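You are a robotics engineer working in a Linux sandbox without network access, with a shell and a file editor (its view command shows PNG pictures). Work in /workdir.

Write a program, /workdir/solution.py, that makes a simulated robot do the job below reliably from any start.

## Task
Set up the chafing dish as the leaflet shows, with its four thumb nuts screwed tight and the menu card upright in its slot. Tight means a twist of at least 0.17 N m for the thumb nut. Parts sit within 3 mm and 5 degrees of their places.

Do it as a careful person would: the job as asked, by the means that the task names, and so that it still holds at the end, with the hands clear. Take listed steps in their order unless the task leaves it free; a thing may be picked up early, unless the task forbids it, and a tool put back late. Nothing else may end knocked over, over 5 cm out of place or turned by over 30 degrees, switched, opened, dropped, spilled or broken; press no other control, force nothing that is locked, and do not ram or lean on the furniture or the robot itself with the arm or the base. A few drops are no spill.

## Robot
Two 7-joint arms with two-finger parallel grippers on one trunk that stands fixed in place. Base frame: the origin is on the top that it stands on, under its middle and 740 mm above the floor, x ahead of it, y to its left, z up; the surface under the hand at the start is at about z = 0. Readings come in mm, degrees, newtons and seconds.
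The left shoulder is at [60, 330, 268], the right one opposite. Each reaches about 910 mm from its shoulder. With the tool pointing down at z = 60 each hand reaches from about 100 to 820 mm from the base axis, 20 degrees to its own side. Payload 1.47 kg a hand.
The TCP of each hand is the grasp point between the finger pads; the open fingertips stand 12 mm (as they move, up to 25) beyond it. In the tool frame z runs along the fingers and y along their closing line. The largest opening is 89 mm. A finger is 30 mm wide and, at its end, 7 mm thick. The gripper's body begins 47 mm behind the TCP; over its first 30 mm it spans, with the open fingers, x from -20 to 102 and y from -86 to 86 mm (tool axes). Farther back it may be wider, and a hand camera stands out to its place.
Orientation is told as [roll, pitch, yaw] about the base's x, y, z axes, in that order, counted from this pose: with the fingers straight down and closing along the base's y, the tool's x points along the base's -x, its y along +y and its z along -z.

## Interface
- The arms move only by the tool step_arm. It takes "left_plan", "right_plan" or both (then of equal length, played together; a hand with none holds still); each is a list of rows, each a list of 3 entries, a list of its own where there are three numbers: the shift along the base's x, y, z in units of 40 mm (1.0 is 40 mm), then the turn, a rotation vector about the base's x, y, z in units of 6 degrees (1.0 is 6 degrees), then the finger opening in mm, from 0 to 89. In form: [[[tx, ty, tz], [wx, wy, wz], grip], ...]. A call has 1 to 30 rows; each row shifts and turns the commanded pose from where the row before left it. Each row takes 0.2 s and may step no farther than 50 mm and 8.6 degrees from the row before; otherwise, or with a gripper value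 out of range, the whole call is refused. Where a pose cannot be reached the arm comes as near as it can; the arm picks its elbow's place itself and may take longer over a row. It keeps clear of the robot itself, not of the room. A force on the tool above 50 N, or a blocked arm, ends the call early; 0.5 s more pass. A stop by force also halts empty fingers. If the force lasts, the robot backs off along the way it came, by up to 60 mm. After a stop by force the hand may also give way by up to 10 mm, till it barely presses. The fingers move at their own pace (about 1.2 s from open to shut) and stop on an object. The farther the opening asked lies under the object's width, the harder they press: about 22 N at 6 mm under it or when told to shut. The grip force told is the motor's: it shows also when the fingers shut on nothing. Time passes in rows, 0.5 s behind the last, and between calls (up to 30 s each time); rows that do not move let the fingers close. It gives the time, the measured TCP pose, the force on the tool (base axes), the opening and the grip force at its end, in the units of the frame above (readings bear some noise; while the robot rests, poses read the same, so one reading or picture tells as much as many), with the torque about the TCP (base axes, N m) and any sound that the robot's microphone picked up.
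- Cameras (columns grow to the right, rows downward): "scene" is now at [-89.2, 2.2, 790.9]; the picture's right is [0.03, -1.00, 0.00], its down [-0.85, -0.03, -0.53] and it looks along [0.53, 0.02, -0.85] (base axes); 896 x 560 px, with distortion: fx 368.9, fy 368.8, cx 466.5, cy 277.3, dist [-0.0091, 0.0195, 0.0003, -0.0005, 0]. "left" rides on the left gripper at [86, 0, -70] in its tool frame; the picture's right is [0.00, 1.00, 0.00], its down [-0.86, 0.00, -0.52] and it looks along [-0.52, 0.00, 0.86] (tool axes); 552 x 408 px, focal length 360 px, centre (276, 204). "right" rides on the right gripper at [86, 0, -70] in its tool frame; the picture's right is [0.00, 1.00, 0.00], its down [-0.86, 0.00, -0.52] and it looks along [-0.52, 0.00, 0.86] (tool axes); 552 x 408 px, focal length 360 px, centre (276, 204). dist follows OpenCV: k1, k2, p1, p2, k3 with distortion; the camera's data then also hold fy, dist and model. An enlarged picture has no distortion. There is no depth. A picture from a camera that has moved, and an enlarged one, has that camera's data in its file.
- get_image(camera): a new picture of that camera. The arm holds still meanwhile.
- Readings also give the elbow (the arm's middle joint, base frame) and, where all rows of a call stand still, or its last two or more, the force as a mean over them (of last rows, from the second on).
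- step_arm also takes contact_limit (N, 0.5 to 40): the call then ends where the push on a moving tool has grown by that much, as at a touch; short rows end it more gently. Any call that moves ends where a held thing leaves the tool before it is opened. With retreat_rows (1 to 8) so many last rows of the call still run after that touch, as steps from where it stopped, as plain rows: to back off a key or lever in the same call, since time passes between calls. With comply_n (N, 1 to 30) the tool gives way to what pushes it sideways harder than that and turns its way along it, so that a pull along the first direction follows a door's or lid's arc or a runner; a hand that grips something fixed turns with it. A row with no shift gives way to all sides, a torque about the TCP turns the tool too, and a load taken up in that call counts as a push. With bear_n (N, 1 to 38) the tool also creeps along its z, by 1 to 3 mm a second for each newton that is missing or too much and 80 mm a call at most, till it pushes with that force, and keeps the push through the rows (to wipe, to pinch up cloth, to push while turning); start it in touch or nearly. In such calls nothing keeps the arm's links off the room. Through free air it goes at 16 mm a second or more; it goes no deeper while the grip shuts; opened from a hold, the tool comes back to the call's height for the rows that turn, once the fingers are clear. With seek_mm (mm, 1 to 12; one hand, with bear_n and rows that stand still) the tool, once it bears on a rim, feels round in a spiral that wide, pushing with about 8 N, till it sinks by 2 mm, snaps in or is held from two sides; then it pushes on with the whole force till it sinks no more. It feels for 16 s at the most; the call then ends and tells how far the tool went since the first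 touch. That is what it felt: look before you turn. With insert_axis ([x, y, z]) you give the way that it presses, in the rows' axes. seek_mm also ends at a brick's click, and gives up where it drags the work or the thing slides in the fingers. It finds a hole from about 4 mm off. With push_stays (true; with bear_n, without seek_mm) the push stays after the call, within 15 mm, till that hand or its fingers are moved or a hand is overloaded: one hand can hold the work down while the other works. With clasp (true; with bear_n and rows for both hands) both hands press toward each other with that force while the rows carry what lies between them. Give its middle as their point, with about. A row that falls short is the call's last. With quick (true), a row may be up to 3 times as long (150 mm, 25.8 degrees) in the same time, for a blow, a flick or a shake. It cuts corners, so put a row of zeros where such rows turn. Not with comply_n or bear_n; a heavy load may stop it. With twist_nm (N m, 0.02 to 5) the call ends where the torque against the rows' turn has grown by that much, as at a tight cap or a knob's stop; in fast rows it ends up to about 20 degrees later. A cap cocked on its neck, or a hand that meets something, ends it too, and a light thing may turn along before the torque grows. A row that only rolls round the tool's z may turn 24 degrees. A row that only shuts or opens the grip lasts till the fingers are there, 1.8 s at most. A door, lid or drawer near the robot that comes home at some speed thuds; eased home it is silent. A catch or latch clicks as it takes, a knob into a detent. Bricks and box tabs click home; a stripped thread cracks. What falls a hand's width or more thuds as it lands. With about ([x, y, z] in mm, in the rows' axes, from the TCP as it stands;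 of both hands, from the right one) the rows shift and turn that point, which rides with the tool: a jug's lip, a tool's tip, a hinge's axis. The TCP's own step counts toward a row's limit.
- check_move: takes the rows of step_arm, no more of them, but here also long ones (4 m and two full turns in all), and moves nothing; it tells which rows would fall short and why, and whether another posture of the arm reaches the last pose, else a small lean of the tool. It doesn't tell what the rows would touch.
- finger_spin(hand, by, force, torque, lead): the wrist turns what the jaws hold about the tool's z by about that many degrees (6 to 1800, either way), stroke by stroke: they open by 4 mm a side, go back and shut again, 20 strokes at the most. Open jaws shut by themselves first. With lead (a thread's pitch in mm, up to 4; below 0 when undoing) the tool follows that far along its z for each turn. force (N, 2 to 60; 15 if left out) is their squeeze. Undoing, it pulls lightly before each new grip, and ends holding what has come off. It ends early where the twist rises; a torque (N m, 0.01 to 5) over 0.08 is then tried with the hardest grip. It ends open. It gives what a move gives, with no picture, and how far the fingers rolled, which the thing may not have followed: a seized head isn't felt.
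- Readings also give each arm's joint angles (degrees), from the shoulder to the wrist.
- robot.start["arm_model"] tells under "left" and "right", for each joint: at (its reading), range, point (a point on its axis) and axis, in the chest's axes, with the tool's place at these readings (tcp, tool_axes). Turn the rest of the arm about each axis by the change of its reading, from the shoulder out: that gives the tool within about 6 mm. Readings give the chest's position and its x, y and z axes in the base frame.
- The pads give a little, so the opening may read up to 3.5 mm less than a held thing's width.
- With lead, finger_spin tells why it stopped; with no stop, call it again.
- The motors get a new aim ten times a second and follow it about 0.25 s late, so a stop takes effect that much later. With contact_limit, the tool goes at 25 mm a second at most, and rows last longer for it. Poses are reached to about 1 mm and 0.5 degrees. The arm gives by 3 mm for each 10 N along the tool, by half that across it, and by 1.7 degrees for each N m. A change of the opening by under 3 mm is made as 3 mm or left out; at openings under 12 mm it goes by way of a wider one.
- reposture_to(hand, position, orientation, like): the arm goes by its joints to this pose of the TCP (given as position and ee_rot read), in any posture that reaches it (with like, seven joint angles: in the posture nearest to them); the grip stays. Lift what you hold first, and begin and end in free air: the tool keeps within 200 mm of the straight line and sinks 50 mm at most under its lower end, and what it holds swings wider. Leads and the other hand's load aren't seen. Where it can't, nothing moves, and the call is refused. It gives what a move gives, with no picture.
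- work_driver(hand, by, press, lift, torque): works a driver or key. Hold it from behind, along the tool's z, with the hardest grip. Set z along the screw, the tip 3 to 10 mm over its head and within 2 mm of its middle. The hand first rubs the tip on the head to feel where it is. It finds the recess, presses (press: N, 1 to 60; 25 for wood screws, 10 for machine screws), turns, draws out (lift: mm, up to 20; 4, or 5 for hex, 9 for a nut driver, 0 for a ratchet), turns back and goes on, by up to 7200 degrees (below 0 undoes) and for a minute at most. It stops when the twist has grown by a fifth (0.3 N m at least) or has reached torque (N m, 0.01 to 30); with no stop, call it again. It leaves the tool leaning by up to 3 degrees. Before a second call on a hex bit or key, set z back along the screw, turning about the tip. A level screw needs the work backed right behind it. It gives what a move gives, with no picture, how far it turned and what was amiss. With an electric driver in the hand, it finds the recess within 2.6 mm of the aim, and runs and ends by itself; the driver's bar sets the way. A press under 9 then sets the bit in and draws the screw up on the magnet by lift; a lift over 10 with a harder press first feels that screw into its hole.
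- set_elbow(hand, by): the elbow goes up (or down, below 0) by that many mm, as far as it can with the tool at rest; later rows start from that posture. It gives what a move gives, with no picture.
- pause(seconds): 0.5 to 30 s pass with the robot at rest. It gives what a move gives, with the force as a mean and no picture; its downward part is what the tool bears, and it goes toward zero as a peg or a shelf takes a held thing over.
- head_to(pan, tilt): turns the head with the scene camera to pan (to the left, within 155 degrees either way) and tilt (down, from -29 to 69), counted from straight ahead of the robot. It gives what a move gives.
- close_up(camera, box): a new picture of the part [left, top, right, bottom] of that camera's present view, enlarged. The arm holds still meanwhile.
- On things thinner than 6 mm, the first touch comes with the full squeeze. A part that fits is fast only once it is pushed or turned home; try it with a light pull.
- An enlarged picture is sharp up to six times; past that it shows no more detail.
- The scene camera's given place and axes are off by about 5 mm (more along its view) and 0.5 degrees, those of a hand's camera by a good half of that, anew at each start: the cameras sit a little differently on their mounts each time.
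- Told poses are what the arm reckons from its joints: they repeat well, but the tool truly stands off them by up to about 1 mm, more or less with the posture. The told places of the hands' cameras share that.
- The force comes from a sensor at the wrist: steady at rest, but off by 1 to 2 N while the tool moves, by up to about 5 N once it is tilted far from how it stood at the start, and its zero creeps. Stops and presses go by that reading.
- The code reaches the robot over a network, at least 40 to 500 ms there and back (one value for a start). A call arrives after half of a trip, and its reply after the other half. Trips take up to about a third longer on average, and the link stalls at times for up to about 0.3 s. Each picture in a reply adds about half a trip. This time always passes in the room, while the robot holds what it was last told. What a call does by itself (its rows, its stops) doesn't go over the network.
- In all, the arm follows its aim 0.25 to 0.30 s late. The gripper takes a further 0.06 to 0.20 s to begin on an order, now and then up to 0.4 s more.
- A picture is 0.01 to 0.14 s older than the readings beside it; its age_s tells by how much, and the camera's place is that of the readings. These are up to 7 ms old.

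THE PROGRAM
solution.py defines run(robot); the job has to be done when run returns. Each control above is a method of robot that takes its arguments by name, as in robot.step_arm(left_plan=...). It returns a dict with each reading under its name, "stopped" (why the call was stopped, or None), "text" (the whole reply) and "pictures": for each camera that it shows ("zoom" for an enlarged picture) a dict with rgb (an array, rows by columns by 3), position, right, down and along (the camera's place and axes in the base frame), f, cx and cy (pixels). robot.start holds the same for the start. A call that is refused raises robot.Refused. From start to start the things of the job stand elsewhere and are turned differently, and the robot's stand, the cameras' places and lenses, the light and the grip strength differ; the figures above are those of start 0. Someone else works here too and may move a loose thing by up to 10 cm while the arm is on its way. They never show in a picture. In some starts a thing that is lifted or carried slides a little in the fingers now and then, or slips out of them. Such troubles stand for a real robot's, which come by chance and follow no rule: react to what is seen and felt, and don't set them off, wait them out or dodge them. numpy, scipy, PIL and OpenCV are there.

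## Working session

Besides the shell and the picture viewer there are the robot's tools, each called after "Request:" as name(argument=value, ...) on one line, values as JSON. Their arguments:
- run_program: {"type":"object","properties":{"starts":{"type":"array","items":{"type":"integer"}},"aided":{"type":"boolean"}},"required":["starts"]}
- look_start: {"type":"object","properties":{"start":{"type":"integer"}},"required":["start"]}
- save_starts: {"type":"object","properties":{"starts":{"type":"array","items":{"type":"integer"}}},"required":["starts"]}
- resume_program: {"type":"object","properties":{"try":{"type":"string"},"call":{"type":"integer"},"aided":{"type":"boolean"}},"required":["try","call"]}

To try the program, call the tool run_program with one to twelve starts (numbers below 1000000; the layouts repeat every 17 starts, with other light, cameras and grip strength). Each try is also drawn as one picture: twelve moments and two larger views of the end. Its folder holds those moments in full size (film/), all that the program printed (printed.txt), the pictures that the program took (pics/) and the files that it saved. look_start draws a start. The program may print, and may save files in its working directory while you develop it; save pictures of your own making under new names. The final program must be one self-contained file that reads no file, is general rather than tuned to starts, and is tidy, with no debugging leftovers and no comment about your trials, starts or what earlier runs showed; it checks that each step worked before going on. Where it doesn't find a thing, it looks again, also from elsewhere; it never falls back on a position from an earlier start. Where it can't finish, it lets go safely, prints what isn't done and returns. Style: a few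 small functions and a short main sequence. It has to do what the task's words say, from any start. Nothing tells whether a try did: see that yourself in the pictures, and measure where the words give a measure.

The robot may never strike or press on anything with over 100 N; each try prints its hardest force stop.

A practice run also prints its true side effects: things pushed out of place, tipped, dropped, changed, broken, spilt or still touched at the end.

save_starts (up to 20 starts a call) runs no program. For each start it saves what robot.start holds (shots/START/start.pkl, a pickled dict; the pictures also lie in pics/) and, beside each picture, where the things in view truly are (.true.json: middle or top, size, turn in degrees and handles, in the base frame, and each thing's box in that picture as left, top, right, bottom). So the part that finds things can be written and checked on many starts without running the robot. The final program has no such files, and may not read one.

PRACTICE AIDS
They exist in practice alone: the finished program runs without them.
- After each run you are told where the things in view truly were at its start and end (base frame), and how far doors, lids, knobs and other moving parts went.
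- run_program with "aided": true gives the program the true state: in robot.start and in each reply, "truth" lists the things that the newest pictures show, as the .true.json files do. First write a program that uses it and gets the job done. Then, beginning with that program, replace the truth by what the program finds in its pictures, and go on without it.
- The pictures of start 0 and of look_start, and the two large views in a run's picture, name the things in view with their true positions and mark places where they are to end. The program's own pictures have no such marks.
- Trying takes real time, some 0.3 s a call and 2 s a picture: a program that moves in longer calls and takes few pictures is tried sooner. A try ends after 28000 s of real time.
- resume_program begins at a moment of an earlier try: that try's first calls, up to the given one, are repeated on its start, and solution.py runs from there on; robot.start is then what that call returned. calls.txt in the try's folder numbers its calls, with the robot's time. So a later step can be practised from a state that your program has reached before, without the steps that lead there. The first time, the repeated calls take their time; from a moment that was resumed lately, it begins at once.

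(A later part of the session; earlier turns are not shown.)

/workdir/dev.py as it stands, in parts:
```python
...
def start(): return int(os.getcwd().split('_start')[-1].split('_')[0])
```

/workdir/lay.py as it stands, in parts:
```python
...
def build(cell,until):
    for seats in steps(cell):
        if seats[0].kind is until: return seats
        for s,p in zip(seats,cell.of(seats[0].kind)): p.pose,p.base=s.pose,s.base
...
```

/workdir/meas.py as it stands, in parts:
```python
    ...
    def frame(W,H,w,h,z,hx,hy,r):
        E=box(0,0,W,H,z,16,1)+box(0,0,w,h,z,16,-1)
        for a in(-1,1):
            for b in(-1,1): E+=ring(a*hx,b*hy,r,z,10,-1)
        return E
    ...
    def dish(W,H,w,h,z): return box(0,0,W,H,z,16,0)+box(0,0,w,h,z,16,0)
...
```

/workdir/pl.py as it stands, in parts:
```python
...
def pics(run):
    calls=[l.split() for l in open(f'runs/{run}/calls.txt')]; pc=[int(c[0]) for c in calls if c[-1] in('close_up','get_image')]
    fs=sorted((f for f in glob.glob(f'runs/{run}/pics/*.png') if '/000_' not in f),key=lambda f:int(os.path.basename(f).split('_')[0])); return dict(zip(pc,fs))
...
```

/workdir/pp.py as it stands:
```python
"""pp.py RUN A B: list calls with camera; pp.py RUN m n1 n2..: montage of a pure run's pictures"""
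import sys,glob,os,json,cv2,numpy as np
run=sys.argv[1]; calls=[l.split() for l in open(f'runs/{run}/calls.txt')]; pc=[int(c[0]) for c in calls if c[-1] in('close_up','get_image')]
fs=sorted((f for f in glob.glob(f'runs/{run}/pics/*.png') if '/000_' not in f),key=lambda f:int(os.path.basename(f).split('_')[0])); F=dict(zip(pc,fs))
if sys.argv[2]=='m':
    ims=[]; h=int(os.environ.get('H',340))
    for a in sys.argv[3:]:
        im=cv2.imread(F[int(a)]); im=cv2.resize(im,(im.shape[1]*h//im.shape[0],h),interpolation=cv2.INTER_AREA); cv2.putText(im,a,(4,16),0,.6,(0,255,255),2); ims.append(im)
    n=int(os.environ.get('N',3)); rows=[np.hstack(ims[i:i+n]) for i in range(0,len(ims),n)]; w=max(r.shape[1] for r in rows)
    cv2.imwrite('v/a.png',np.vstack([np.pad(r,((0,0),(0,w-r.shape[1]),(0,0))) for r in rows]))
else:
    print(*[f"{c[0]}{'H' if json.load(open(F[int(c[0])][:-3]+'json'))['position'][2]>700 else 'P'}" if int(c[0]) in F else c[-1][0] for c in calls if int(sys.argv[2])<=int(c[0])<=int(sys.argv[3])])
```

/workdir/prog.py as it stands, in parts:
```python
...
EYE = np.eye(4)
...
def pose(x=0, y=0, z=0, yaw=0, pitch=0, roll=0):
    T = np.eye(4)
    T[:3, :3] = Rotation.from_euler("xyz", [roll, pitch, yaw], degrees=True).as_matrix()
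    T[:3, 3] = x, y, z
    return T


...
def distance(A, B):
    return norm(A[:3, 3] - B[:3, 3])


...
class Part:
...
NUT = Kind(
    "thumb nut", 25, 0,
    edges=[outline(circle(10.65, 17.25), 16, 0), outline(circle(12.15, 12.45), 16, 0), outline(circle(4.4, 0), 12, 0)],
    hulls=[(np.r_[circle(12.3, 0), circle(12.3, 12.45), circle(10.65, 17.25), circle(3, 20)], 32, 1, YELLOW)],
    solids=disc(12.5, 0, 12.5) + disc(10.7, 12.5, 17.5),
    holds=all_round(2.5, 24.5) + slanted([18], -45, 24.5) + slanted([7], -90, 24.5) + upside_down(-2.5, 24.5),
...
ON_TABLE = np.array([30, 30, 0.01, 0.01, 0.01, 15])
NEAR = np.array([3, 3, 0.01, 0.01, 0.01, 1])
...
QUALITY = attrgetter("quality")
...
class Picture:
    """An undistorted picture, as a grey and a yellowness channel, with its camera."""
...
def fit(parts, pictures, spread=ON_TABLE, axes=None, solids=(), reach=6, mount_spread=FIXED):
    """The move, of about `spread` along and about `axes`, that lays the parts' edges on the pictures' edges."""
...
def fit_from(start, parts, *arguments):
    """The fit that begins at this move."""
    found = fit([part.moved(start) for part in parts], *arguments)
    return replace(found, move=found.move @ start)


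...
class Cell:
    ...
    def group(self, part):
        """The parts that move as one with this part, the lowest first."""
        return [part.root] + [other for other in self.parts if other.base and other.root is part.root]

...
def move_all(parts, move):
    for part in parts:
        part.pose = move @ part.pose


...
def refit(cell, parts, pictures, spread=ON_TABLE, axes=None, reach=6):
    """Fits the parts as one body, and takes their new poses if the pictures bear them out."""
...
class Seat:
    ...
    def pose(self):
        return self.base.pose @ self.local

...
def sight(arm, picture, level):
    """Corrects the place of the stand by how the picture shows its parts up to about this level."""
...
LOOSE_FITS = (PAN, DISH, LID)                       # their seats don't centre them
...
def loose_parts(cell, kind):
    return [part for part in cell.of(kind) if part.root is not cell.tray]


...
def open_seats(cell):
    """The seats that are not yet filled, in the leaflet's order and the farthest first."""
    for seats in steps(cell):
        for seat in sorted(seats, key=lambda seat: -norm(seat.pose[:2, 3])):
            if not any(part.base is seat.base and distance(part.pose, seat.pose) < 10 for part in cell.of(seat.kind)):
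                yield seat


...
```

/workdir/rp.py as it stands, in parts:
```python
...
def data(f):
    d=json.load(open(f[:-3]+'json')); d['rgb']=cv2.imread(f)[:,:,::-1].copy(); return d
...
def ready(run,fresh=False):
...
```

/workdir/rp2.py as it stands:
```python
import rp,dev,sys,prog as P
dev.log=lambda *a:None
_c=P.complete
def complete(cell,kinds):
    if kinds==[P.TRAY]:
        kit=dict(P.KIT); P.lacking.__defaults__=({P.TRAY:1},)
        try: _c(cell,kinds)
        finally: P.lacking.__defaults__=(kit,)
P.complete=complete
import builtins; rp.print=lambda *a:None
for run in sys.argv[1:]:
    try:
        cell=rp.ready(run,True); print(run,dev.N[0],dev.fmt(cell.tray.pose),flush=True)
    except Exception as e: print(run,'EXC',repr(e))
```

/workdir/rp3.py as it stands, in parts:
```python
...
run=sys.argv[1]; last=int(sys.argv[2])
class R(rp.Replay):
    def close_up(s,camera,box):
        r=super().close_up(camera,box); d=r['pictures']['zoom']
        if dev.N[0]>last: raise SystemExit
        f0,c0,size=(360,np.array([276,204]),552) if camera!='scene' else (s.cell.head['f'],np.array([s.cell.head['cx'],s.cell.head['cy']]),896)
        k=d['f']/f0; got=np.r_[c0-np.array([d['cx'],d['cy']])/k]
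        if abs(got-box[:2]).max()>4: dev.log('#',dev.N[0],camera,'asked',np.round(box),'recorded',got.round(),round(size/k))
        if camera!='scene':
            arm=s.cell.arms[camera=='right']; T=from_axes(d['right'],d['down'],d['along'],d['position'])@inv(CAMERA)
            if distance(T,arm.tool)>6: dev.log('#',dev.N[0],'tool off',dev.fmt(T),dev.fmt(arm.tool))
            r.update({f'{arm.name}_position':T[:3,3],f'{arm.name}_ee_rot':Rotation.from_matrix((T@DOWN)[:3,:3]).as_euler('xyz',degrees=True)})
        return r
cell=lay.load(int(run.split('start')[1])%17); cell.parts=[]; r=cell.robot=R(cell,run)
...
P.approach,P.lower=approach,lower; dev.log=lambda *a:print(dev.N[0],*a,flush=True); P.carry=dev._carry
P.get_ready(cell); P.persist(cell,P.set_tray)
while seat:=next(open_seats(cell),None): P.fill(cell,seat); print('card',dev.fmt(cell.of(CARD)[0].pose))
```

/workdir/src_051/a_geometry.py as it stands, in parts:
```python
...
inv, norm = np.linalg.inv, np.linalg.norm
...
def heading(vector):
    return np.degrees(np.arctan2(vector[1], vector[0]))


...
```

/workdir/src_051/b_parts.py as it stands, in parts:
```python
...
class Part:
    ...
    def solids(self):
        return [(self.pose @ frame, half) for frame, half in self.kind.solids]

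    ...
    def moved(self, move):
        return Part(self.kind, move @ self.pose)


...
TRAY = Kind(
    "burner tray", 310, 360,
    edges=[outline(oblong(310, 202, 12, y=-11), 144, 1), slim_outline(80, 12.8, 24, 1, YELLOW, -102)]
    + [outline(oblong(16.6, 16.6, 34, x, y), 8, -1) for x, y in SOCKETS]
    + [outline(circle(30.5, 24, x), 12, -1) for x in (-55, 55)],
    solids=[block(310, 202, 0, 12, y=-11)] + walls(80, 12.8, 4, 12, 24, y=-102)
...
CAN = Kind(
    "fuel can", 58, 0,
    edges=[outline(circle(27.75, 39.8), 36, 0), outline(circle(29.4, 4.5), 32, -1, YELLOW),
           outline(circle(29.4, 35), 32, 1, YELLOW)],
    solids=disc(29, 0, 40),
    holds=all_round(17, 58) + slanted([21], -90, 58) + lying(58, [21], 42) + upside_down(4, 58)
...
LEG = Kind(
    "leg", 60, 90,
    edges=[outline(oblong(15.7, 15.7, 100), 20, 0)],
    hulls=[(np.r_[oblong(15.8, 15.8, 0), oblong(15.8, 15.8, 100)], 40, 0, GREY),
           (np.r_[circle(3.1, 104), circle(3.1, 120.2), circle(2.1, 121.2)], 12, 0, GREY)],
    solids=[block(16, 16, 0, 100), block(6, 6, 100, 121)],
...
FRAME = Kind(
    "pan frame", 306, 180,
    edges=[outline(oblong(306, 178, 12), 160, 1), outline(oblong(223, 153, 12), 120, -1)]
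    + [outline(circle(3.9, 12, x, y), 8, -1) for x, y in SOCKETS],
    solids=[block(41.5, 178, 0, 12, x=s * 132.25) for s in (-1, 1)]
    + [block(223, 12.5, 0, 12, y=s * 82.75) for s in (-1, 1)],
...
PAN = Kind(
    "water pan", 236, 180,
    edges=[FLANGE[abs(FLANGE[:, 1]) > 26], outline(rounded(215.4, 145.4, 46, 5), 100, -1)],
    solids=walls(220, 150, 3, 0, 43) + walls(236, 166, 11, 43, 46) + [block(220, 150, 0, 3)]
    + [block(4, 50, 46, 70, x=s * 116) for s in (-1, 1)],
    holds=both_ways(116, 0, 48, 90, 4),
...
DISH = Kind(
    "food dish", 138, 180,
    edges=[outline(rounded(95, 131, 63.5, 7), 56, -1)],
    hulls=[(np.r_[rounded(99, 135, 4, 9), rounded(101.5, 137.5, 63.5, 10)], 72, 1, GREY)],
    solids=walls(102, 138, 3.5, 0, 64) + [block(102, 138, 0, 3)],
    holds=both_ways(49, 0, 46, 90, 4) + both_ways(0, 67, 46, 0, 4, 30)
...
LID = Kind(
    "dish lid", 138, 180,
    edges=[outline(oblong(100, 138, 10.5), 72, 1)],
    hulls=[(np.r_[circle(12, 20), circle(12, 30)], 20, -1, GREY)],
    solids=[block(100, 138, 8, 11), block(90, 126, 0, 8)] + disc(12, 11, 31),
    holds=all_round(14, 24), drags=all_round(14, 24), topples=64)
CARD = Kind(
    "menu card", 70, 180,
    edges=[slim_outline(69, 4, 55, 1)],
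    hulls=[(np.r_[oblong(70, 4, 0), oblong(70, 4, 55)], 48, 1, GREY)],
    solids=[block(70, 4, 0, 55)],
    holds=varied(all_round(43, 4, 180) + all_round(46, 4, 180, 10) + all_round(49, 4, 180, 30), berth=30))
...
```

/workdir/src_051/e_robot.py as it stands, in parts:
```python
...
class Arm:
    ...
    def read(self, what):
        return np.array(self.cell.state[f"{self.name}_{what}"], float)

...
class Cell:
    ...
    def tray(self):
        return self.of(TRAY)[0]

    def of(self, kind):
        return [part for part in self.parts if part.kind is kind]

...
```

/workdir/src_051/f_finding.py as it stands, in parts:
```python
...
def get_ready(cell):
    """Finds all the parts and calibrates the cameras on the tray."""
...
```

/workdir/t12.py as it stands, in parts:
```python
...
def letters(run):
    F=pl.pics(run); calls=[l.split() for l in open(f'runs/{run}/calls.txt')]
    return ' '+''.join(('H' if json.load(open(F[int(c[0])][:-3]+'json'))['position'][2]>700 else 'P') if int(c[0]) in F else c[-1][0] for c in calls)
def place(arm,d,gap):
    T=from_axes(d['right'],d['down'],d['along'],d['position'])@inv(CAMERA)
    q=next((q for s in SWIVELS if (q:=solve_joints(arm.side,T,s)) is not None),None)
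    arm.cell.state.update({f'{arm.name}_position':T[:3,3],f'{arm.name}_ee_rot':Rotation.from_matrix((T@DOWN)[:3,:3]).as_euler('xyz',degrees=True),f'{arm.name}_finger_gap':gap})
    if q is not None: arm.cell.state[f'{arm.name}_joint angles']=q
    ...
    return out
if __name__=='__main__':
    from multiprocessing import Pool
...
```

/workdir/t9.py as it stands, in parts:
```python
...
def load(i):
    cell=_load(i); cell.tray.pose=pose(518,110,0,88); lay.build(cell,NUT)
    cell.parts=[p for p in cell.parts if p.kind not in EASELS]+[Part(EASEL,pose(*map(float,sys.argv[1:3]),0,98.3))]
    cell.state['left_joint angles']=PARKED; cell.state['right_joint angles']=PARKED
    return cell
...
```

View /workdir/v/a.png

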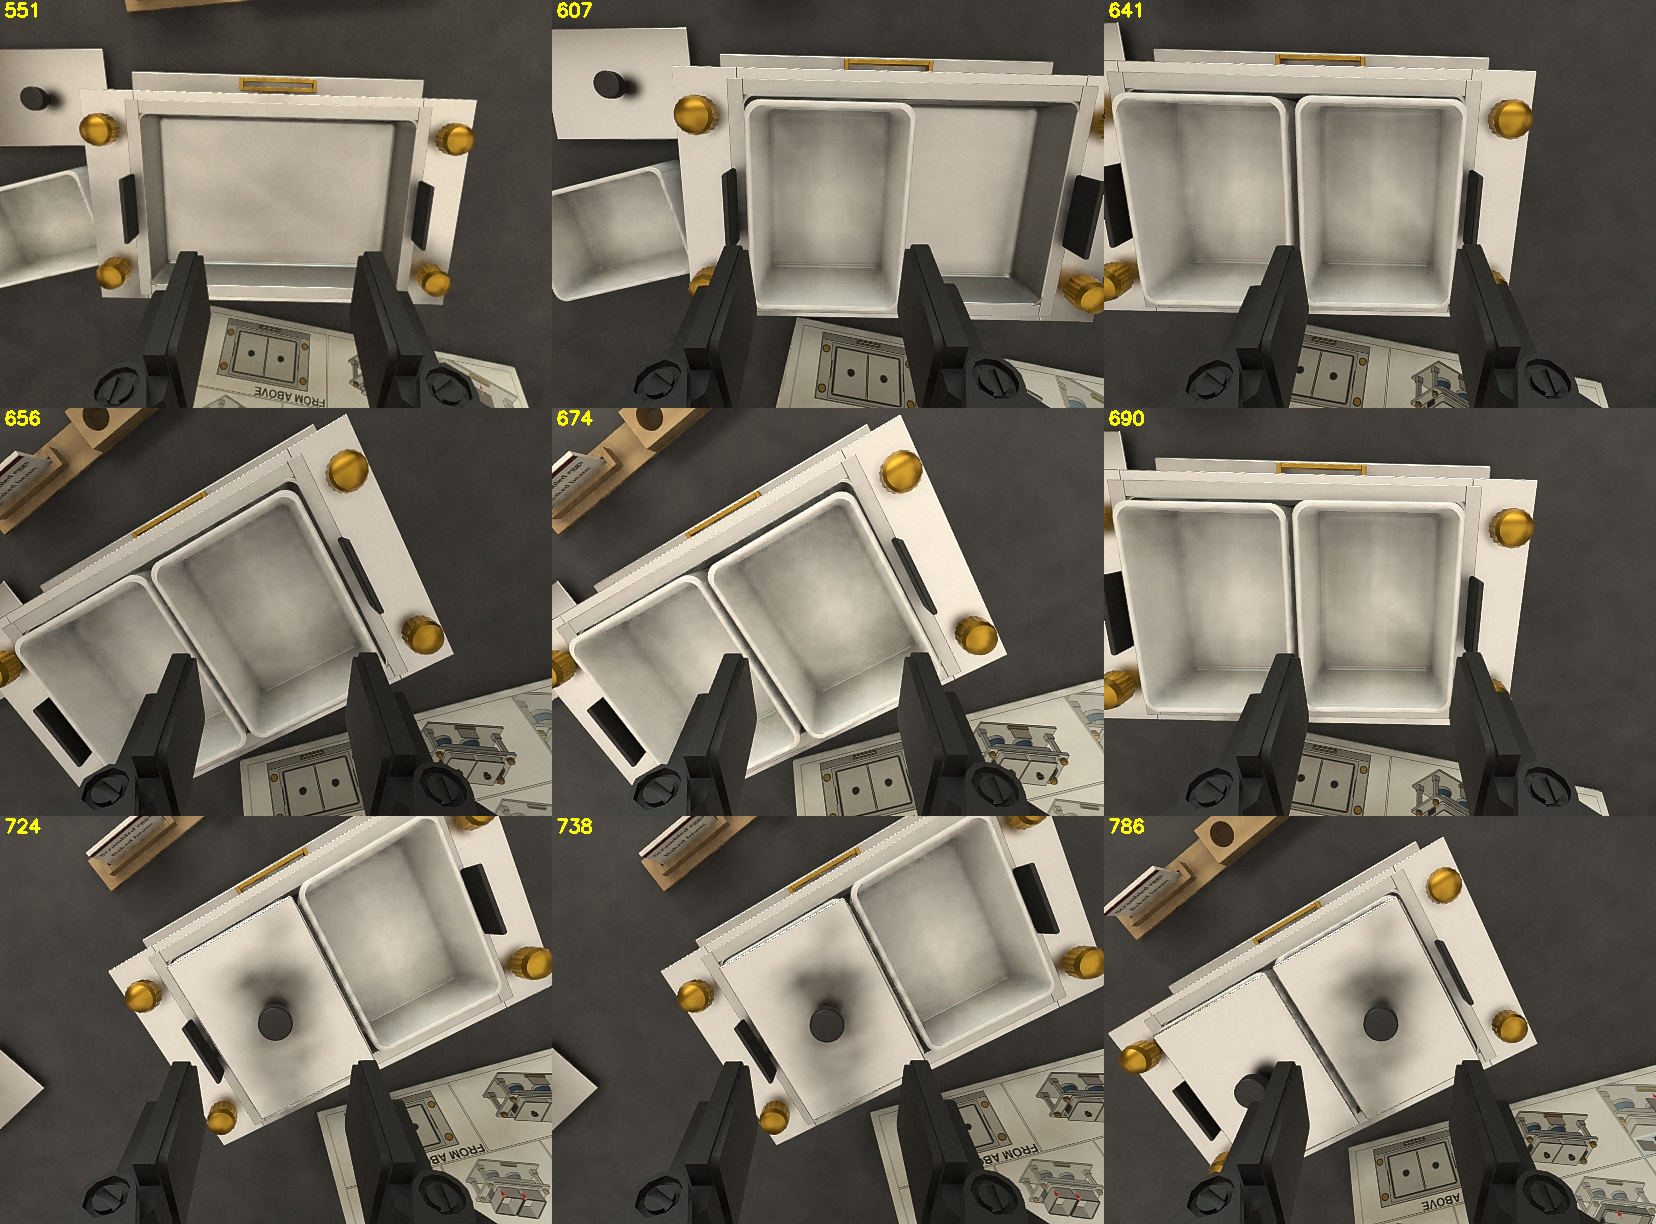

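```bash
cd /workdir && python - <<'E'
s=open('rp3.py').read()
s=s.replace("class R(rp.Replay):\n","""SLIP=list(map(int,sys.argv[3:]))
class R(rp.Replay):
    def step_arm(s,**k):
        if dev.N[0] in SLIP: s.width=0
        return super().step_arm(**k)
""")
s=s.replace("P.get_ready(cell);","""_g=P.gauge
def gauge(cell,part,*a):
    _g(cell,part,*a); dev.log('GAUGE',*[f'{p.kind.name[-5:]}{(inv(cell.tray.pose)@p.pose)[:2,3].round(1)}{(heading((inv(cell.tray.pose)@p.pose)[:3,0])+90)%180-90:.1f}' for p in cell.parts if p.kind in (FRAME,PAN,DISH,LID) and (p.base or p is part)],dev.fmt(cell.tray.pose))
P.gauge=gauge
P.get_ready(cell);""").replace("; print('card',dev.fmt(cell.of(CARD)[0].pose))","")
open('rp3.py','w').write(s)
E
export OMP_NUM_THREADS=1; python rp3.py 051_start273 790 563 > /tmp/273.log 2>&1; grep -e "#" -e Trying -e skip /tmp/273.log | cut -c1-150 | head -20; grep GAUGE /tmp/273.log | cut -c1-220
```

```text
51 # 51 tool off (589.5 97.2 259.9|-179.9 -16.0 -29.8) (579.8 86.6 259.1|-180.0 -16.1 -60.0)
262 # 262 tool off (713.5 -251.5 247.0|-179.8 -16.0 -0.2) (708.8 -263.1 246.2|-180.0 -16.1 -30.0)
270 # 270 tool off (689.6 -382.8 24.8|179.8 0.1 0.2) (689.1 -383.0 45.7|-180.0 0.0 0.1)
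Trying again: the pan frame is not where it should be
   skip 277
   skip 278
279 # 279 scene asked [161. 130. 752. 500.] recorded [297. 160.] 224
   skip 283
   skip 285
   skip 288
   skip 291
   skip 292
293 # 293 scene asked [318. 155. 542. 295.] recorded [299. 174.] 224
   skip 302
303 # 303 scene asked [306. 212. 530. 352.] recorded [301. 185.] 224
306 # 306 scene asked [279. 212. 550. 381.] recorded [162. 130.] 590
   skip 307
310 # 310 left asked [  0   0 552 408] recorded [208. 110.] 138
310 # 310 tool off (687.7 423.7 127.6|-179.8 0.0 90.0) (499.1 80.4 276.0|-180.0 -16.1 -120.0)
312 # 312 left asked [  0   0 552 408] recorded [206. 189.] 138
```

```bash
cd /workdir && cat > t15.py <<'E'
"""measures pan, dishes and lids in the inspection pictures of a pure run"""
import rp,dev,pl,lay,glob,json,sys,re
import prog as P
from prog import *
from t12 import letters,place
def looks(run):
    c0=rp.ready(run); k=int(run.split('start')[1])%17; F=pl.pics(run); L=letters(run)
    ns=[m.start()+1 for m in re.finditer('rPH',L) if m.start()>L.rindex('f')]
    cell=lay.load(k); cell.mount,cell.head=c0.mount,c0.head; cell.tray.pose=c0.tray.pose
    while len(cell.of(NUT))<4: cell.parts.append(Part(NUT,EYE))
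    lay.build(cell,DISH); stand=cell.group(cell.tray); arm=cell.arms[0]; part=cell.of(PAN)[0]; last=ns[0]
    f=max((fit_from(pose(*y*cell.tray.pose[:2,1]),stand,[Picture(rp.data(F[ns[0]]))],ON_TABLE,None,[],6) for y in (0,38)),key=QUALITY); move_all(stand,f.move)
    for n in ns:
        if 'PPH' in L[last:n]:
            seat=next(open_seats(cell))
            if seat.kind is CARD: break
            part=loose_parts(cell,seat.kind)[0]; part.pose,part.base=seat.pose,seat.base
        last=n; d=rp.data(F[n]); place(arm,d,50)
        pic=max((Picture(d,a.mount,arm.fingers) for a in c0.arms),key=lambda p:fit(cell.group(cell.tray),[p],NEAR,reach=3).quality)
        yield n,cell,arm,part,pic,Picture(rp.data(F[n+1]),cell.mount)
def rel(cell,p):
    T=inv(cell.tray.pose)@p.pose; return f'{p.kind.name.split()[-1]}({T[0,3]-53*round(T[0,3]/53):4.1f} {T[1,3]:4.1f} {(heading(T[:3,0])+90)%180-90:4.1f})'
if __name__=='__main__':
  for run in sys.argv[1:]:
    for n,cell,arm,part,pic,head in looks(run):
        sight(arm,pic,part.pose[2,3]); 
        for p in cell.group(cell.tray):
            if p.kind in LOOSE_FITS and (p is part or p.kind is not DISH or not any(l.base and distance(l.pose,p.pose)<60 for l in cell.of(LID))): refit(cell,[p],[pic],NEAR,reach=3)
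        gauge(cell,part,pic)
        print(n,part.kind.name[-4:],*[rel(cell,p) for p in cell.group(cell.tray) if p.kind in (FRAME,)+LOOSE_FITS])
E
export OMP_NUM_THREADS=1; (ls -d runs/051_* | sed 's/runs\///' | grep -v -e 270 | xargs -P2 -n3 python rp2.py) >/dev/null; python t15.py 051_start273
```

```text
532  pan frame( 0.5 -0.4  0.1) pan(-0.2  1.6  0.2)
551  pan frame( 0.3 -0.8  0.2) pan(-1.0 -0.1  0.1)
607 dish frame( 0.3 -1.3 -0.1) pan(-1.3 -0.9  0.3) dish(-0.8 -1.3 -0.3)
641 dish frame(-0.6 -1.6  0.1) pan(-0.9 -0.7  0.1) dish( 0.7 -1.5 -0.1) dish(-2.1 -2.3  0.6)
656 dish frame(-0.6 -0.8 -0.2) pan(-0.8 -0.8 -0.1) dish( 0.9 -2.1  0.2) dish(-2.9 -1.0  0.2)
674 dish frame(-0.6 -0.8 -0.2) pan(-1.0 -0.7 -0.0) dish( 0.9 -2.0  0.3) dish(-0.5  0.5  0.7)
690 dish frame(-1.2 -1.0 -0.0) pan(-1.4 -1.4  0.6) dish( 1.0 -2.0  0.4) dish( 0.0  0.8  0.5)
724  lid frame(-0.8 -0.7 -0.1) pan( 0.4 -0.8  0.1) dish( 0.5 -1.9  0.2) lid(-1.1 -1.7  0.4) dish(-0.5  1.2  0.3)
738  lid frame(-0.8 -0.7 -0.1) pan( 0.7 -1.0 -0.0) dish( 0.5 -1.9  0.2) lid(-1.1 -1.8  0.4) dish(-0.4  1.2  0.3)
770  lid frame(-1.0 -1.0  0.1) pan(-0.3 -0.6 -0.2) dish( 0.6 -2.0  0.2) lid( 0.4  0.6  0.1) dish(-0.3  1.2  0.3) lid( 0.1  0.1  0.4)
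786  lid frame(-0.7 -1.4  0.1) pan(-0.6 -1.9  0.3) dish( 0.9 -2.2  0.1) lid( 1.0  0.8 -0.5) dish(-0.1  1.2  0.2) lid(-0.5 -1.0  0.2)
```

```bash
cd /workdir && export OMP_NUM_THREADS=1; sed -n 756,787p runs/051_start273/calls.txt | awk '{printf "%s:%s:%.1f ",$1,substr($4,1,1),$2-p; p=$2}'; N=3 H=440 python pp.py 051_start273 m 760 770 771 775 777 786
```

```text
756:c:1589.3 757:c:0.2 758:c:0.2 759:s:2.5 760:c:0.0 761:c:0.3 762:c:0.1 763:s:1.3 764:s:0.8 765:s:2.0 766:s:1.0 767:s:1.4 768:s:1.4 769:r:1.2 770:c:0.1 771:c:0.3 772:r:2.4 773:r:1.9 774:s:1.2 775:c:0.1 776:s:1.4 777:c:0.1 778:s:1.7 779:s:1.4 780:s:0.8 781:s:0.8 782:s:1.0 783:s:1.4 784:s:1.4 785:r:2.5 786:c:0.0 787:c:0.3 
```

View /workdir/v/a.png

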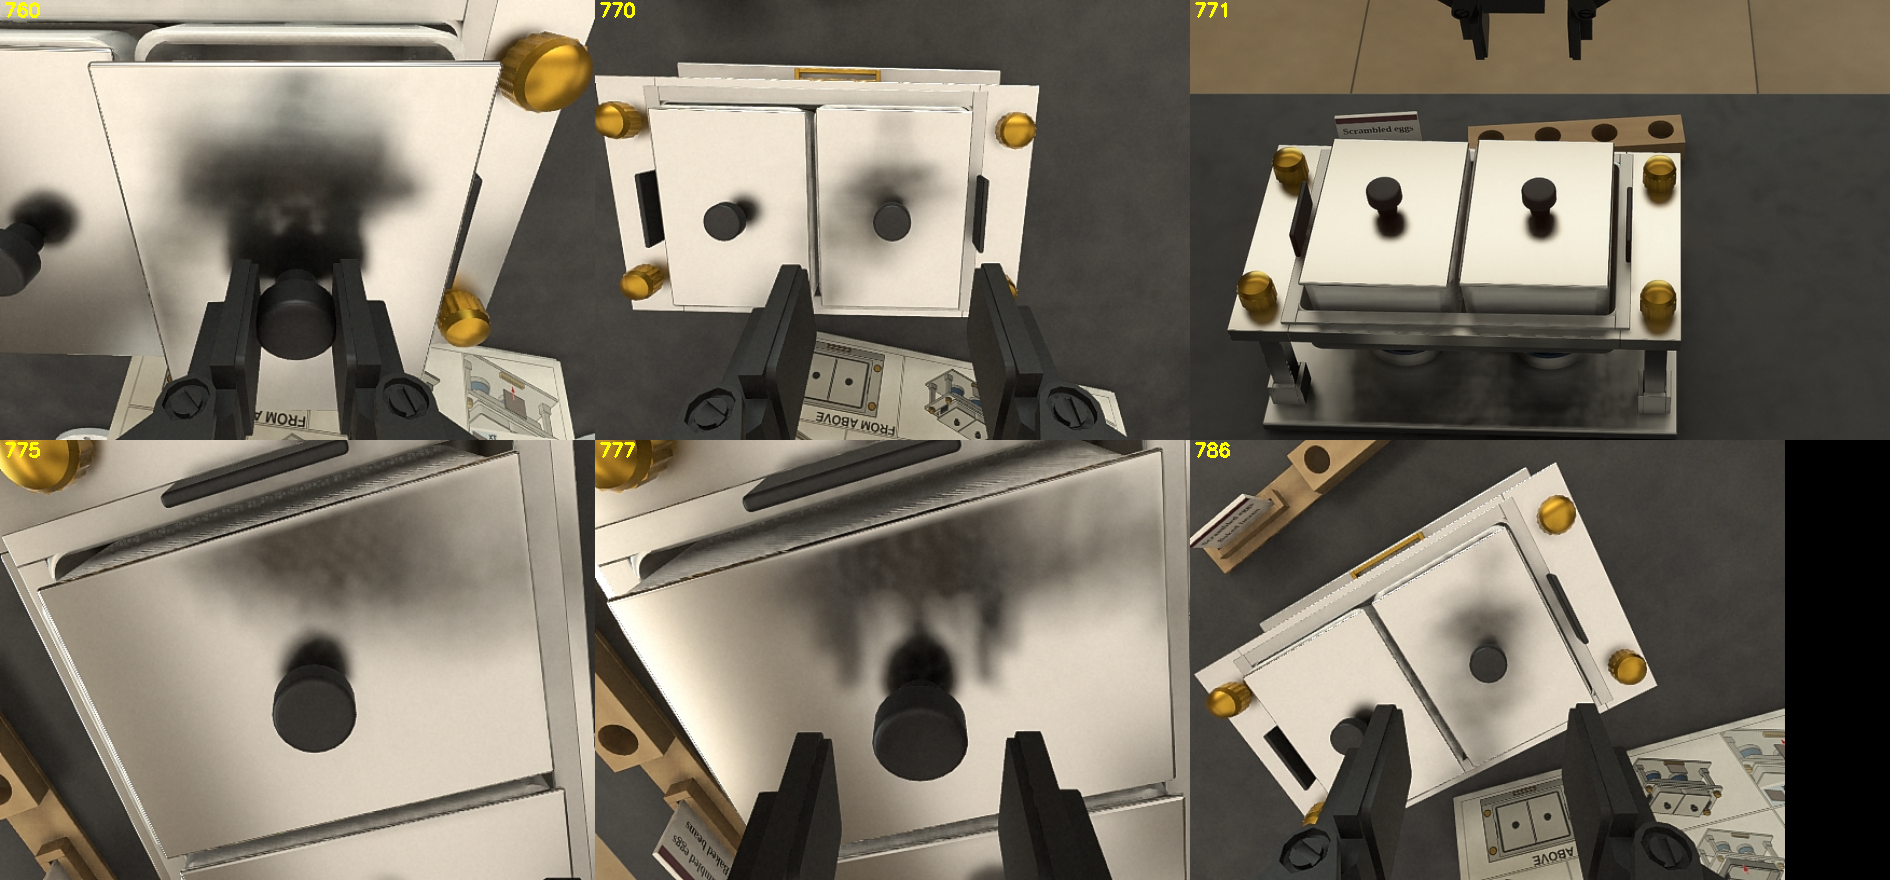

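```bash
cd /workdir && cat > t16.py <<'E'
from t15 import *
def one(run):
  out=[run]
  try:
    for n,cell,arm,part,pic,head in looks(run):
        sight(arm,pic,part.pose[2,3]); stand=cell.group(cell.tray)
        nuts=cell.of(NUT); rigid=[p for p in stand if p.kind in(TRAY,CAN,LEG,NUT)]
        f=fit(nuts,[pic],[3,3,.01,.01,.01,.2],cell.tray.pose,cell.solids(nuts),2.5); move_all(rigid,f.move)
        t=fit([cell.tray],[pic],NEAR,None,cell.solids([cell.tray]),2.5)
        for p in stand:
            if p.kind in LOOSE_FITS+(FRAME,) and (p is part or p.kind is not DISH or not any(l.base and distance(l.pose,p.pose)<60 for l in cell.of(LID))): refit(cell,[p],[pic],NEAR,reach=3)
        out.append(' '.join([str(n),part.kind.name[-4:],f'n{f.count:3d}',rel(cell,cell.tray.moved(t.move))]+[rel(cell,p) for p in stand if p.kind in (FRAME,PAN)]+[rel(cell,p) for k in (DISH,LID) for p in stand if p.kind is k]))
  except Exception as e: out.append(repr(e))
  return '\n'.join(out).replace('frame(','F(').replace('tray(','T(').replace('pan(','P(').replace('dish(','D(').replace('lid(','L(')
if __name__=='__main__':
    from multiprocessing import Pool
    for l in Pool(2).imap(one,[f.split('/')[1] for f in sorted(glob.glob(f'runs/{sys.argv[1]}*/ready.pkl'))]): print(l,flush=True)
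E
export OMP_NUM_THREADS=1; python t16.py 051
```

```text
051_start271
471  pan n185 T( 1.6 -1.4  0.0) F(-0.8 -1.4 -0.4) P( 1.0 -1.8  0.0)
488  pan n185 T( 1.6 -0.6 -0.2) F(-0.5 -1.0 -0.5) P( 0.6 -0.2 -0.2)
519 dish n103 T( 1.4 -0.4 -0.1) F(-0.6 -0.8 -0.4) P( 1.5 -0.2 -0.2) D( 1.0  0.2  0.5)
552 dish n107 T( 0.0 -1.6 -0.0) F(-0.3 -2.0 -0.4) P(-0.5 -1.1 -0.2) D(-0.6 -1.4  0.7) D(-0.8 -0.4  0.2)
567 dish n107 T(-1.3 -1.0  0.1) F(-1.0 -1.3 -0.2) P(-1.1 -0.5 -0.3) D(-1.4 -0.4  0.8) D(-0.6  0.0 -0.2)
598  lid n211 T(-0.7 -0.8 -0.1) F(-0.3 -1.1 -0.4) P(-0.4  0.5 -0.4) D(-0.7 -0.5  0.8) D( 0.8  0.0 -0.2) L(-2.1 -0.5  0.5)
614  lid n209 T(-0.1 -0.5 -0.0) F(-0.4 -0.9 -0.3) P(-1.6  0.9 -0.3) D(-0.7 -0.4  0.8) D( 0.7  0.7 -0.2) L(-1.6 -0.3  0.3)
651  lid n189 T( 0.8 -0.5  0.0) F( 0.9 -0.6 -0.5) P( 1.4  0.9 -0.1) D( 0.5 -0.5  0.8) D( 2.0  0.6 -0.2) L(-0.3 -0.2  0.4) L( 1.6 -1.0 -0.3)
667  lid n190 T( 0.9 -0.4  0.0) F( 1.0 -0.5 -0.5) P( 1.5  1.0 -0.1) D( 0.6 -0.5  0.8) D( 2.1  0.6 -0.2) L(-0.3 -0.1  0.3) L( 0.8  0.3  0.1)
051_start272
534  pan n186 T( 1.0 -0.4  0.3) F(-1.0  0.4  0.0) P(-0.3  0.6  0.0)
550  pan n186 T( 1.0 -0.6  0.1) F(-1.1  0.1 -0.2) P(-0.9 -0.1 -0.0)
565  pan n185 T( 1.2 -0.6  0.1) F(-0.8  0.1 -0.2) P(-1.0  0.0  0.1)
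583  pan n186 T( 1.2 -0.8  0.0) F(-1.0 -0.0 -0.3) P(-0.1 -0.8  0.3)
612 dish n131 T( 0.6 -0.8  0.0) F(-1.1 -0.0 -0.3) P( 0.5 -0.7  0.4) D( 1.5 -1.1  1.0)
629 dish n121 T( 0.5 -0.7  0.0) F(-1.0  0.1 -0.2) P( 0.6 -0.7  0.4) D( 0.3  0.5  0.6)
643 dish n125 T( 0.4 -0.7  0.1) F(-1.0  0.2 -0.2) P( 0.4 -0.4  0.4) D( 0.8  0.2  1.0)
677 dish n107 T( 0.7 -1.1  0.1) F(-0.4 -0.5 -0.2) P( 0.3 -1.0  0.4) D(-0.1 -0.0  1.4) D(-0.1 -0.2  0.5)
707  lid n192 T(-0.4 -1.2  0.1) F(-1.8 -0.4 -0.2) P( 1.7 -0.4  0.7) D( 0.6 -0.0  1.4) D( 0.8 -0.2  0.4) L(-0.4 -1.4  1.1)
736  lid n219 T( 0.6 -0.5  0.1) F(-1.6  0.1 -0.1) P( 3.3  0.3  0.1) D( 0.7  0.4  1.4) D( 0.9  0.3  0.4) L(-0.1 -1.0  0.9) L(-0.4 -0.6  0.6)
051_start273
532  pan n232 T(-0.6 -1.1  0.0) F(-2.1 -1.6  0.0) P(-0.8  0.5  0.2)
551  pan n220 T(-0.4 -0.7  0.1) F(-1.9 -1.9  0.1) P(-1.4 -0.9  0.2)
607 dish n129 T(-0.3  0.4  0.0) F( 0.0 -1.0 -0.1) P(-1.6 -0.4  0.3) D(-1.2 -0.8 -0.2)
641 dish n 99 T( 0.9  0.3 -0.0) F( 0.3 -1.2  0.1) P(-0.1 -0.4  0.1) D( 1.5 -1.3 -0.1) D(-1.2 -2.0  0.5)
656 dish n143 T( 0.5 -0.4 -0.0) F(-0.1 -2.0  0.1) P(-0.3 -1.2 -0.1) D( 1.4 -2.5  0.1) D(-2.4 -1.5  0.2)
674 dish n146 T( 0.6 -0.5 -0.0) F(-0.0 -2.0  0.1) P(-0.4 -1.2 -0.0) D( 1.5 -2.5  0.3) D( 0.1 -0.0  0.7)
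690 dish n103 T( 1.1  0.3  0.0) F( 0.4 -1.3  0.1) P( 0.5 -1.7  0.4) D( 2.2 -2.4  0.2) D( 0.7  0.4  0.7)
724  lid n179 T( 1.5 -0.0  0.1) F( 0.9 -1.3 -0.1) P( 2.2 -1.5  0.1) D( 2.3 -2.4  0.2) D( 0.8  0.3  0.7) L( 0.2 -2.3  0.4)
738  lid n179 T( 1.2 -0.4  0.0) F( 0.6 -1.6 -0.1) P( 1.9 -2.1 -0.1) D( 2.0 -2.9  0.2) D( 0.5 -0.2  0.7) L( 1.0 -1.0 -0.2)
770  lid n174 T( 0.5  0.0 -0.2) F( 0.0 -1.5 -0.1) P( 0.7 -1.3 -0.3) D( 2.0 -2.8  0.2) D( 0.5 -0.1  0.7) L( 1.4 -0.4 -0.1) L( 1.1 -0.3  0.3)
786  lid n186 T( 0.8 -1.7 -0.2) F( 0.1 -2.6 -0.1) P( 0.2 -3.1  0.1) D( 2.1 -4.1  0.2) D( 0.6 -1.4  0.7) L( 1.9 -0.4 -0.6) L( 0.5 -1.8  0.1)
051_start274
551  pan n185 T( 1.2 -1.1 -0.1) F(-1.1 -0.6 -0.1) P( 0.4  0.8  0.2)
567  pan n185 T( 0.6 -0.1  0.1) F(-2.0  0.3  0.1) P(-0.9  1.0  0.2)
602 dish n115 T(-0.5 -0.8  0.0) F(-1.7 -0.4  0.0) P(-1.9 -1.2  0.3) D(-1.1 -0.3  0.7)
636 dish n 87 T( 0.3 -1.7  0.2) F(-1.0 -1.3  0.2) P( 1.5 -2.4  0.3) D(-0.5 -3.5  0.8) D(-1.4 -1.8  0.4)
668  lid n212 T(-0.2 -1.4  0.2) F(-0.6 -1.0  0.3) P( 1.9 -2.1  0.3) D(-0.1 -3.2  0.8) D(-0.9 -1.4  0.5) L( 0.1 -2.7  0.6)
701  lid n205 T( 0.6 -1.4  0.3) F(-0.1 -1.2  0.3) P( 0.8 -1.4  0.4) D( 0.6 -3.4  0.8) D(-0.2 -1.6  0.5) L( 0.8 -2.9  0.8) L( 0.0 -2.2  0.5)
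051_start275
571  pan n185 T( 0.7 -1.4  0.0) F(-0.9 -1.8 -0.3) P( 0.3 -0.5 -0.2)
628 dish n146 T( 0.6 -0.8 -0.2) F(-0.1 -1.2 -0.4) P( 0.2 -0.6 -0.3) D(-0.8 -0.5 -0.2)
663 dish n102 T( 1.3 -0.5 -0.3) F( 1.4 -1.2 -0.5) P( 0.1 -0.3 -0.3) D(-1.4  0.5 -0.3) D( 0.2 -0.0 -0.5)
695  lid n201 T(-1.2 -0.8 -0.3) F(-0.3 -1.2 -0.5) P(-1.0  0.2 -0.5) D(-2.7  0.4 -0.3) D(-1.2  0.1 -0.3) L(-2.7 -0.0 -0.3)
711  lid n199 T(-0.8  0.2 -0.3) F(-0.2 -0.4 -0.6) P(-0.6  1.2 -0.4) D(-2.6  1.3 -0.3) D(-1.2  1.2 -0.3) L(-2.1  0.5 -0.3)
743  lid n202 T( 1.1 -0.1 -0.2) F( 1.2 -0.6 -0.5) P( 1.5  0.8 -0.4) D(-1.1  1.1 -0.3) D( 0.3  1.0 -0.3) L(-0.5  0.2 -0.3) L(-1.1 -0.5 -0.4)
758  lid n211 T( 1.0 -1.4 -0.2) F( 0.9 -2.0 -0.4) P( 0.9 -0.5 -0.3) D(-1.5 -0.2 -0.3) D(-0.1 -0.3 -0.3) L(-0.8 -1.2 -0.1) L( 0.1 -1.5 -0.2)
051_start276
554  pan n186 T( 0.9 -1.0 -0.1) F( 0.0 -0.7  0.1) P( 1.1 -1.3  0.4)
585 dish n128 T( 1.1 -0.1  0.2) F( 0.8  0.2  0.4) P( 2.4 -1.1  0.3) D( 2.7 -1.1  0.8)
601 dish n 95 T( 1.5 -0.1  0.1) F( 0.8  0.3  0.3) P( 2.8 -1.0  0.3) D( 1.1 -1.0  0.9)
618 dish n 89 T( 1.2 -0.1  0.1) F( 0.7  0.2  0.3) P( 2.5 -1.1  0.2) D( 1.7 -1.5  0.8)
653 dish n100 T(-0.1 -1.8  0.0) F( 0.8 -1.3  0.2) P( 2.9 -2.5  0.2) D( 0.2 -3.0  1.0) D( 2.2 -1.3  0.9)
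667 dish n111 T(-1.6  1.1  0.3) F(-1.9  0.3  0.8) P( 4.2 -0.6  0.2) D( 1.6 -1.6  1.0) D( 3.4  0.6  0.9)
697  lid n194 T( 0.9 -0.3  0.2) F(-3.0  0.1  0.8) P( 2.7 -0.8  0.6) D( 0.5 -1.7  1.0) D( 2.2  0.0  0.5) L( 0.7 -2.3  0.7)
711  lid n200 T( 0.6 -0.2  0.2) F( 0.4  0.2  0.5) P( 2.3 -0.7  0.7) D( 0.0 -1.6  1.0) D( 1.8  0.1  0.5) L( 1.1 -1.7  0.4)
743  lid n206 T( 1.5 -0.4  0.1) F( 0.9 -0.2  0.3) P( 3.7 -1.4  0.3) D( 0.5 -1.7  1.0) D( 2.3 -0.1  0.5) L( 1.6 -1.8  0.3) L( 1.9  0.2  0.5)
051_start277
494  pan n210 T( 1.1 -1.5 -0.0) F( 1.3 -1.7  0.2) P( 1.9 -1.4  0.2)
523 dish n107 T( 1.0 -0.9 -0.0) F( 2.9 -1.5  0.2) P( 2.1 -1.0  0.2) D( 0.9 -1.2  0.3)
560 dish n139 T( 0.7 -0.9 -0.0) F( 1.1 -1.3  0.2) P( 1.3 -0.4  0.6) D( 1.8 -1.2  0.4) D( 0.8 -1.8  0.3)
592  lid n200 T(-0.1  0.3  0.2) F( 1.1 -0.3  0.4) P( 0.8  0.2  0.4) D( 1.4 -0.4  0.4) D( 0.3 -0.9  0.7) L(-0.2 -1.5  1.0)
607  lid n192 T(-0.1  0.2 -0.0) F( 1.2 -0.8  0.1) P( 1.0 -0.3  0.3) D( 1.3 -0.3  0.4) D(-0.1 -0.4  0.5) L(-0.2 -1.2  0.3)
636  lid n220 T(-0.7 -0.5 -0.2) F(-0.1 -1.0  0.1) P(-0.8 -0.0  0.2) D( 0.8 -0.5  0.4) D(-0.5 -0.6  0.5) L(-0.8 -1.3  0.4) L(-0.1 -1.8  0.2)
650  lid n218 T(-1.4 -0.4 -0.2) F(-0.8 -0.8  0.1) P(-1.7 -0.1  0.4) D( 0.2 -0.3  0.4) D(-1.2 -0.4  0.5) L(-1.4 -1.0  0.5) L(-1.1 -0.8  0.2)
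051_start278
629  pan n194 T( 0.1 -0.9 -0.0) F(-1.2 -0.1 -0.1) P( 0.2 -1.0  0.1)
659 dish n114 T(-0.3 -0.7  0.1) F(-1.8  0.0 -0.0) P( 0.6 -1.0  0.0) D( 0.3 -0.9 -0.1)
692 dish n 94 T( 1.4 -0.9 -0.0) F( 2.0 -0.1 -0.2) P( 2.5 -0.9  0.1) D( 0.8 -1.1 -0.0) D(-0.0 -0.1 -0.4)
711 dish n 98 T( 1.4 -0.8 -0.1) F( 1.9 -0.1 -0.2) P( 2.2 -0.8  0.1) D( 1.0 -1.0 -0.2) D( 1.9 -0.2  0.2)
743  lid n173 T(-0.7 -0.7 -0.1) F(-1.6  0.4 -0.3) P(-0.6 -1.0 -0.1) D(-0.1 -1.2 -0.2) D( 0.8 -0.9  0.4) L(-0.5 -1.1 -0.4)
774  lid n195 T( 0.8 -0.9 -0.1) F(-1.0 -0.2 -0.2) P( 2.1 -0.9  0.1) D( 0.6 -1.7 -0.2) D( 1.5 -1.5  0.4) L( 0.3 -1.4 -0.4) L( 1.7 -1.0  0.1)
051_start279
496  pan n186 T( 0.8  0.2  0.2) F(-0.6  0.6 -0.2) P(-0.4  0.3 -0.1)
527 dish n111 T(-0.6 -0.4  0.1) F(-1.3  0.1 -0.3) P(-1.2 -0.3 -0.2) D(-0.5 -0.3  0.4)
562 dish n102 T(-1.0 -1.6  0.2) F(-0.9 -1.0 -0.2) P(-1.0 -1.4 -0.2) D(-1.0 -0.6  0.2) D(-0.8 -0.7 -0.4)
596  lid n217 T(-0.6 -0.7  0.0) F(-1.2 -0.0 -0.3) P(-0.9  0.0  0.0) D(-0.9  0.2  0.2) D(-0.5  0.4 -0.5) L(-0.1 -0.2  0.3)
627  lid n203 T( 0.5 -0.5  0.1) F(-1.0 -0.0 -0.3) P(-0.4 -0.4 -0.2) D(-0.7  0.2  0.2) D(-0.3  0.3 -0.5) L( 0.4 -0.2  0.5) L(-0.5 -1.3 -0.3)
643  lid n203 T( 0.4 -0.3  0.1) F(-1.0  0.2 -0.3) P(-0.5 -0.2 -0.3) D(-0.9  0.3  0.2) D(-0.4  0.5 -0.5) L( 0.5 -0.1  0.5) L(-0.8  0.4 -0.2)
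051_start280
503  pan n186 T( 1.2 -0.5 -0.1) F(-0.6 -1.3  0.2) P( 0.7 -0.3  0.0)
536 dish n138 T(-0.5 -1.0  0.0) F(-1.2 -2.0  0.2) P(-0.2 -1.2 -0.1) D( 0.7 -2.1 -0.4)
569 dish n109 T(-1.6  0.3 -0.2) F(-0.9  0.2 -0.3) P(-0.9  0.5  0.0) D(-2.2 -0.9 -0.1) D(-2.4  0.4 -0.6)
604  lid n193 T(-1.7 -0.3 -0.1) F(-0.6 -1.4  0.1) P(-1.5 -0.2  0.0) D(-1.0 -1.6 -0.1) D(-1.1 -0.1 -0.3) L(-1.0 -1.6 -0.3)
618  lid n192 T(-1.5 -0.3 -0.1) F(-2.5 -1.4  0.1) P(-1.6 -0.3  0.0) D(-1.2 -1.7 -0.1) D(-1.3 -0.1 -0.3) L(-1.0 -1.8 -0.3)
649  lid n205 T(-1.5 -0.2 -0.2) F(-3.0 -0.5 -0.2) P(-1.6  0.8 -0.5) D(-1.7 -1.5 -0.1) D(-1.8  0.1 -0.3) L(-1.6 -1.4 -0.3) L(-2.9 -1.0 -0.4)
663  lid n202 T(-1.8 -0.4 -0.2) F(-3.3 -0.7 -0.2) P(-2.0  0.7 -0.4) D(-2.0 -1.7 -0.1) D(-2.1 -0.1 -0.3) L(-2.0 -1.7 -0.2) L(-2.4 -0.6  0.1)
051_start281
498  pan n185 T( 1.1 -0.9 -0.1) F(-0.5 -1.1  0.3) P( 0.0 -0.0 -0.1)
532 dish n127 T( 0.6 -1.1 -0.1) F(-0.8 -1.3  0.3) P( 0.4 -0.2 -0.1) D( 0.8 -0.3 -0.1)
567 dish n 84 T( 0.8 -1.3 -0.1) F( 1.3 -1.2  0.3) P( 1.0 -0.1 -0.1) D( 1.1  0.6 -0.2) D( 2.3  1.0 -0.6)
581 dish n 85 T( 0.9 -1.1 -0.1) F( 1.2 -1.0  0.3) P( 1.1  0.1 -0.1) D( 1.3  0.6 -0.1) D( 1.2  0.3 -0.4)
598 dish n 89 T( 0.9 -1.3 -0.1) F( 1.3 -1.2  0.3) P( 1.1 -0.1 -0.1) D( 1.1  0.5 -0.1) D( 0.7 -1.5 -0.4)
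657  lid n192 T(-0.6 -0.9 -0.1) F(-1.9 -1.1  0.2) P(-1.9 -0.1 -0.1) D(-0.6  0.5 -0.1) D(-1.0 -1.6 -0.3) L(-0.7  0.3 -0.0)
691  lid n195 T( 0.3 -0.6 -0.1) F( 0.1 -1.0  0.2) P(-2.2  0.1 -0.1) D(-0.0  0.6 -0.1) D(-0.4 -1.4 -0.3) L(-0.4  0.4 -0.6) L(-0.4 -1.3 -0.1)
```

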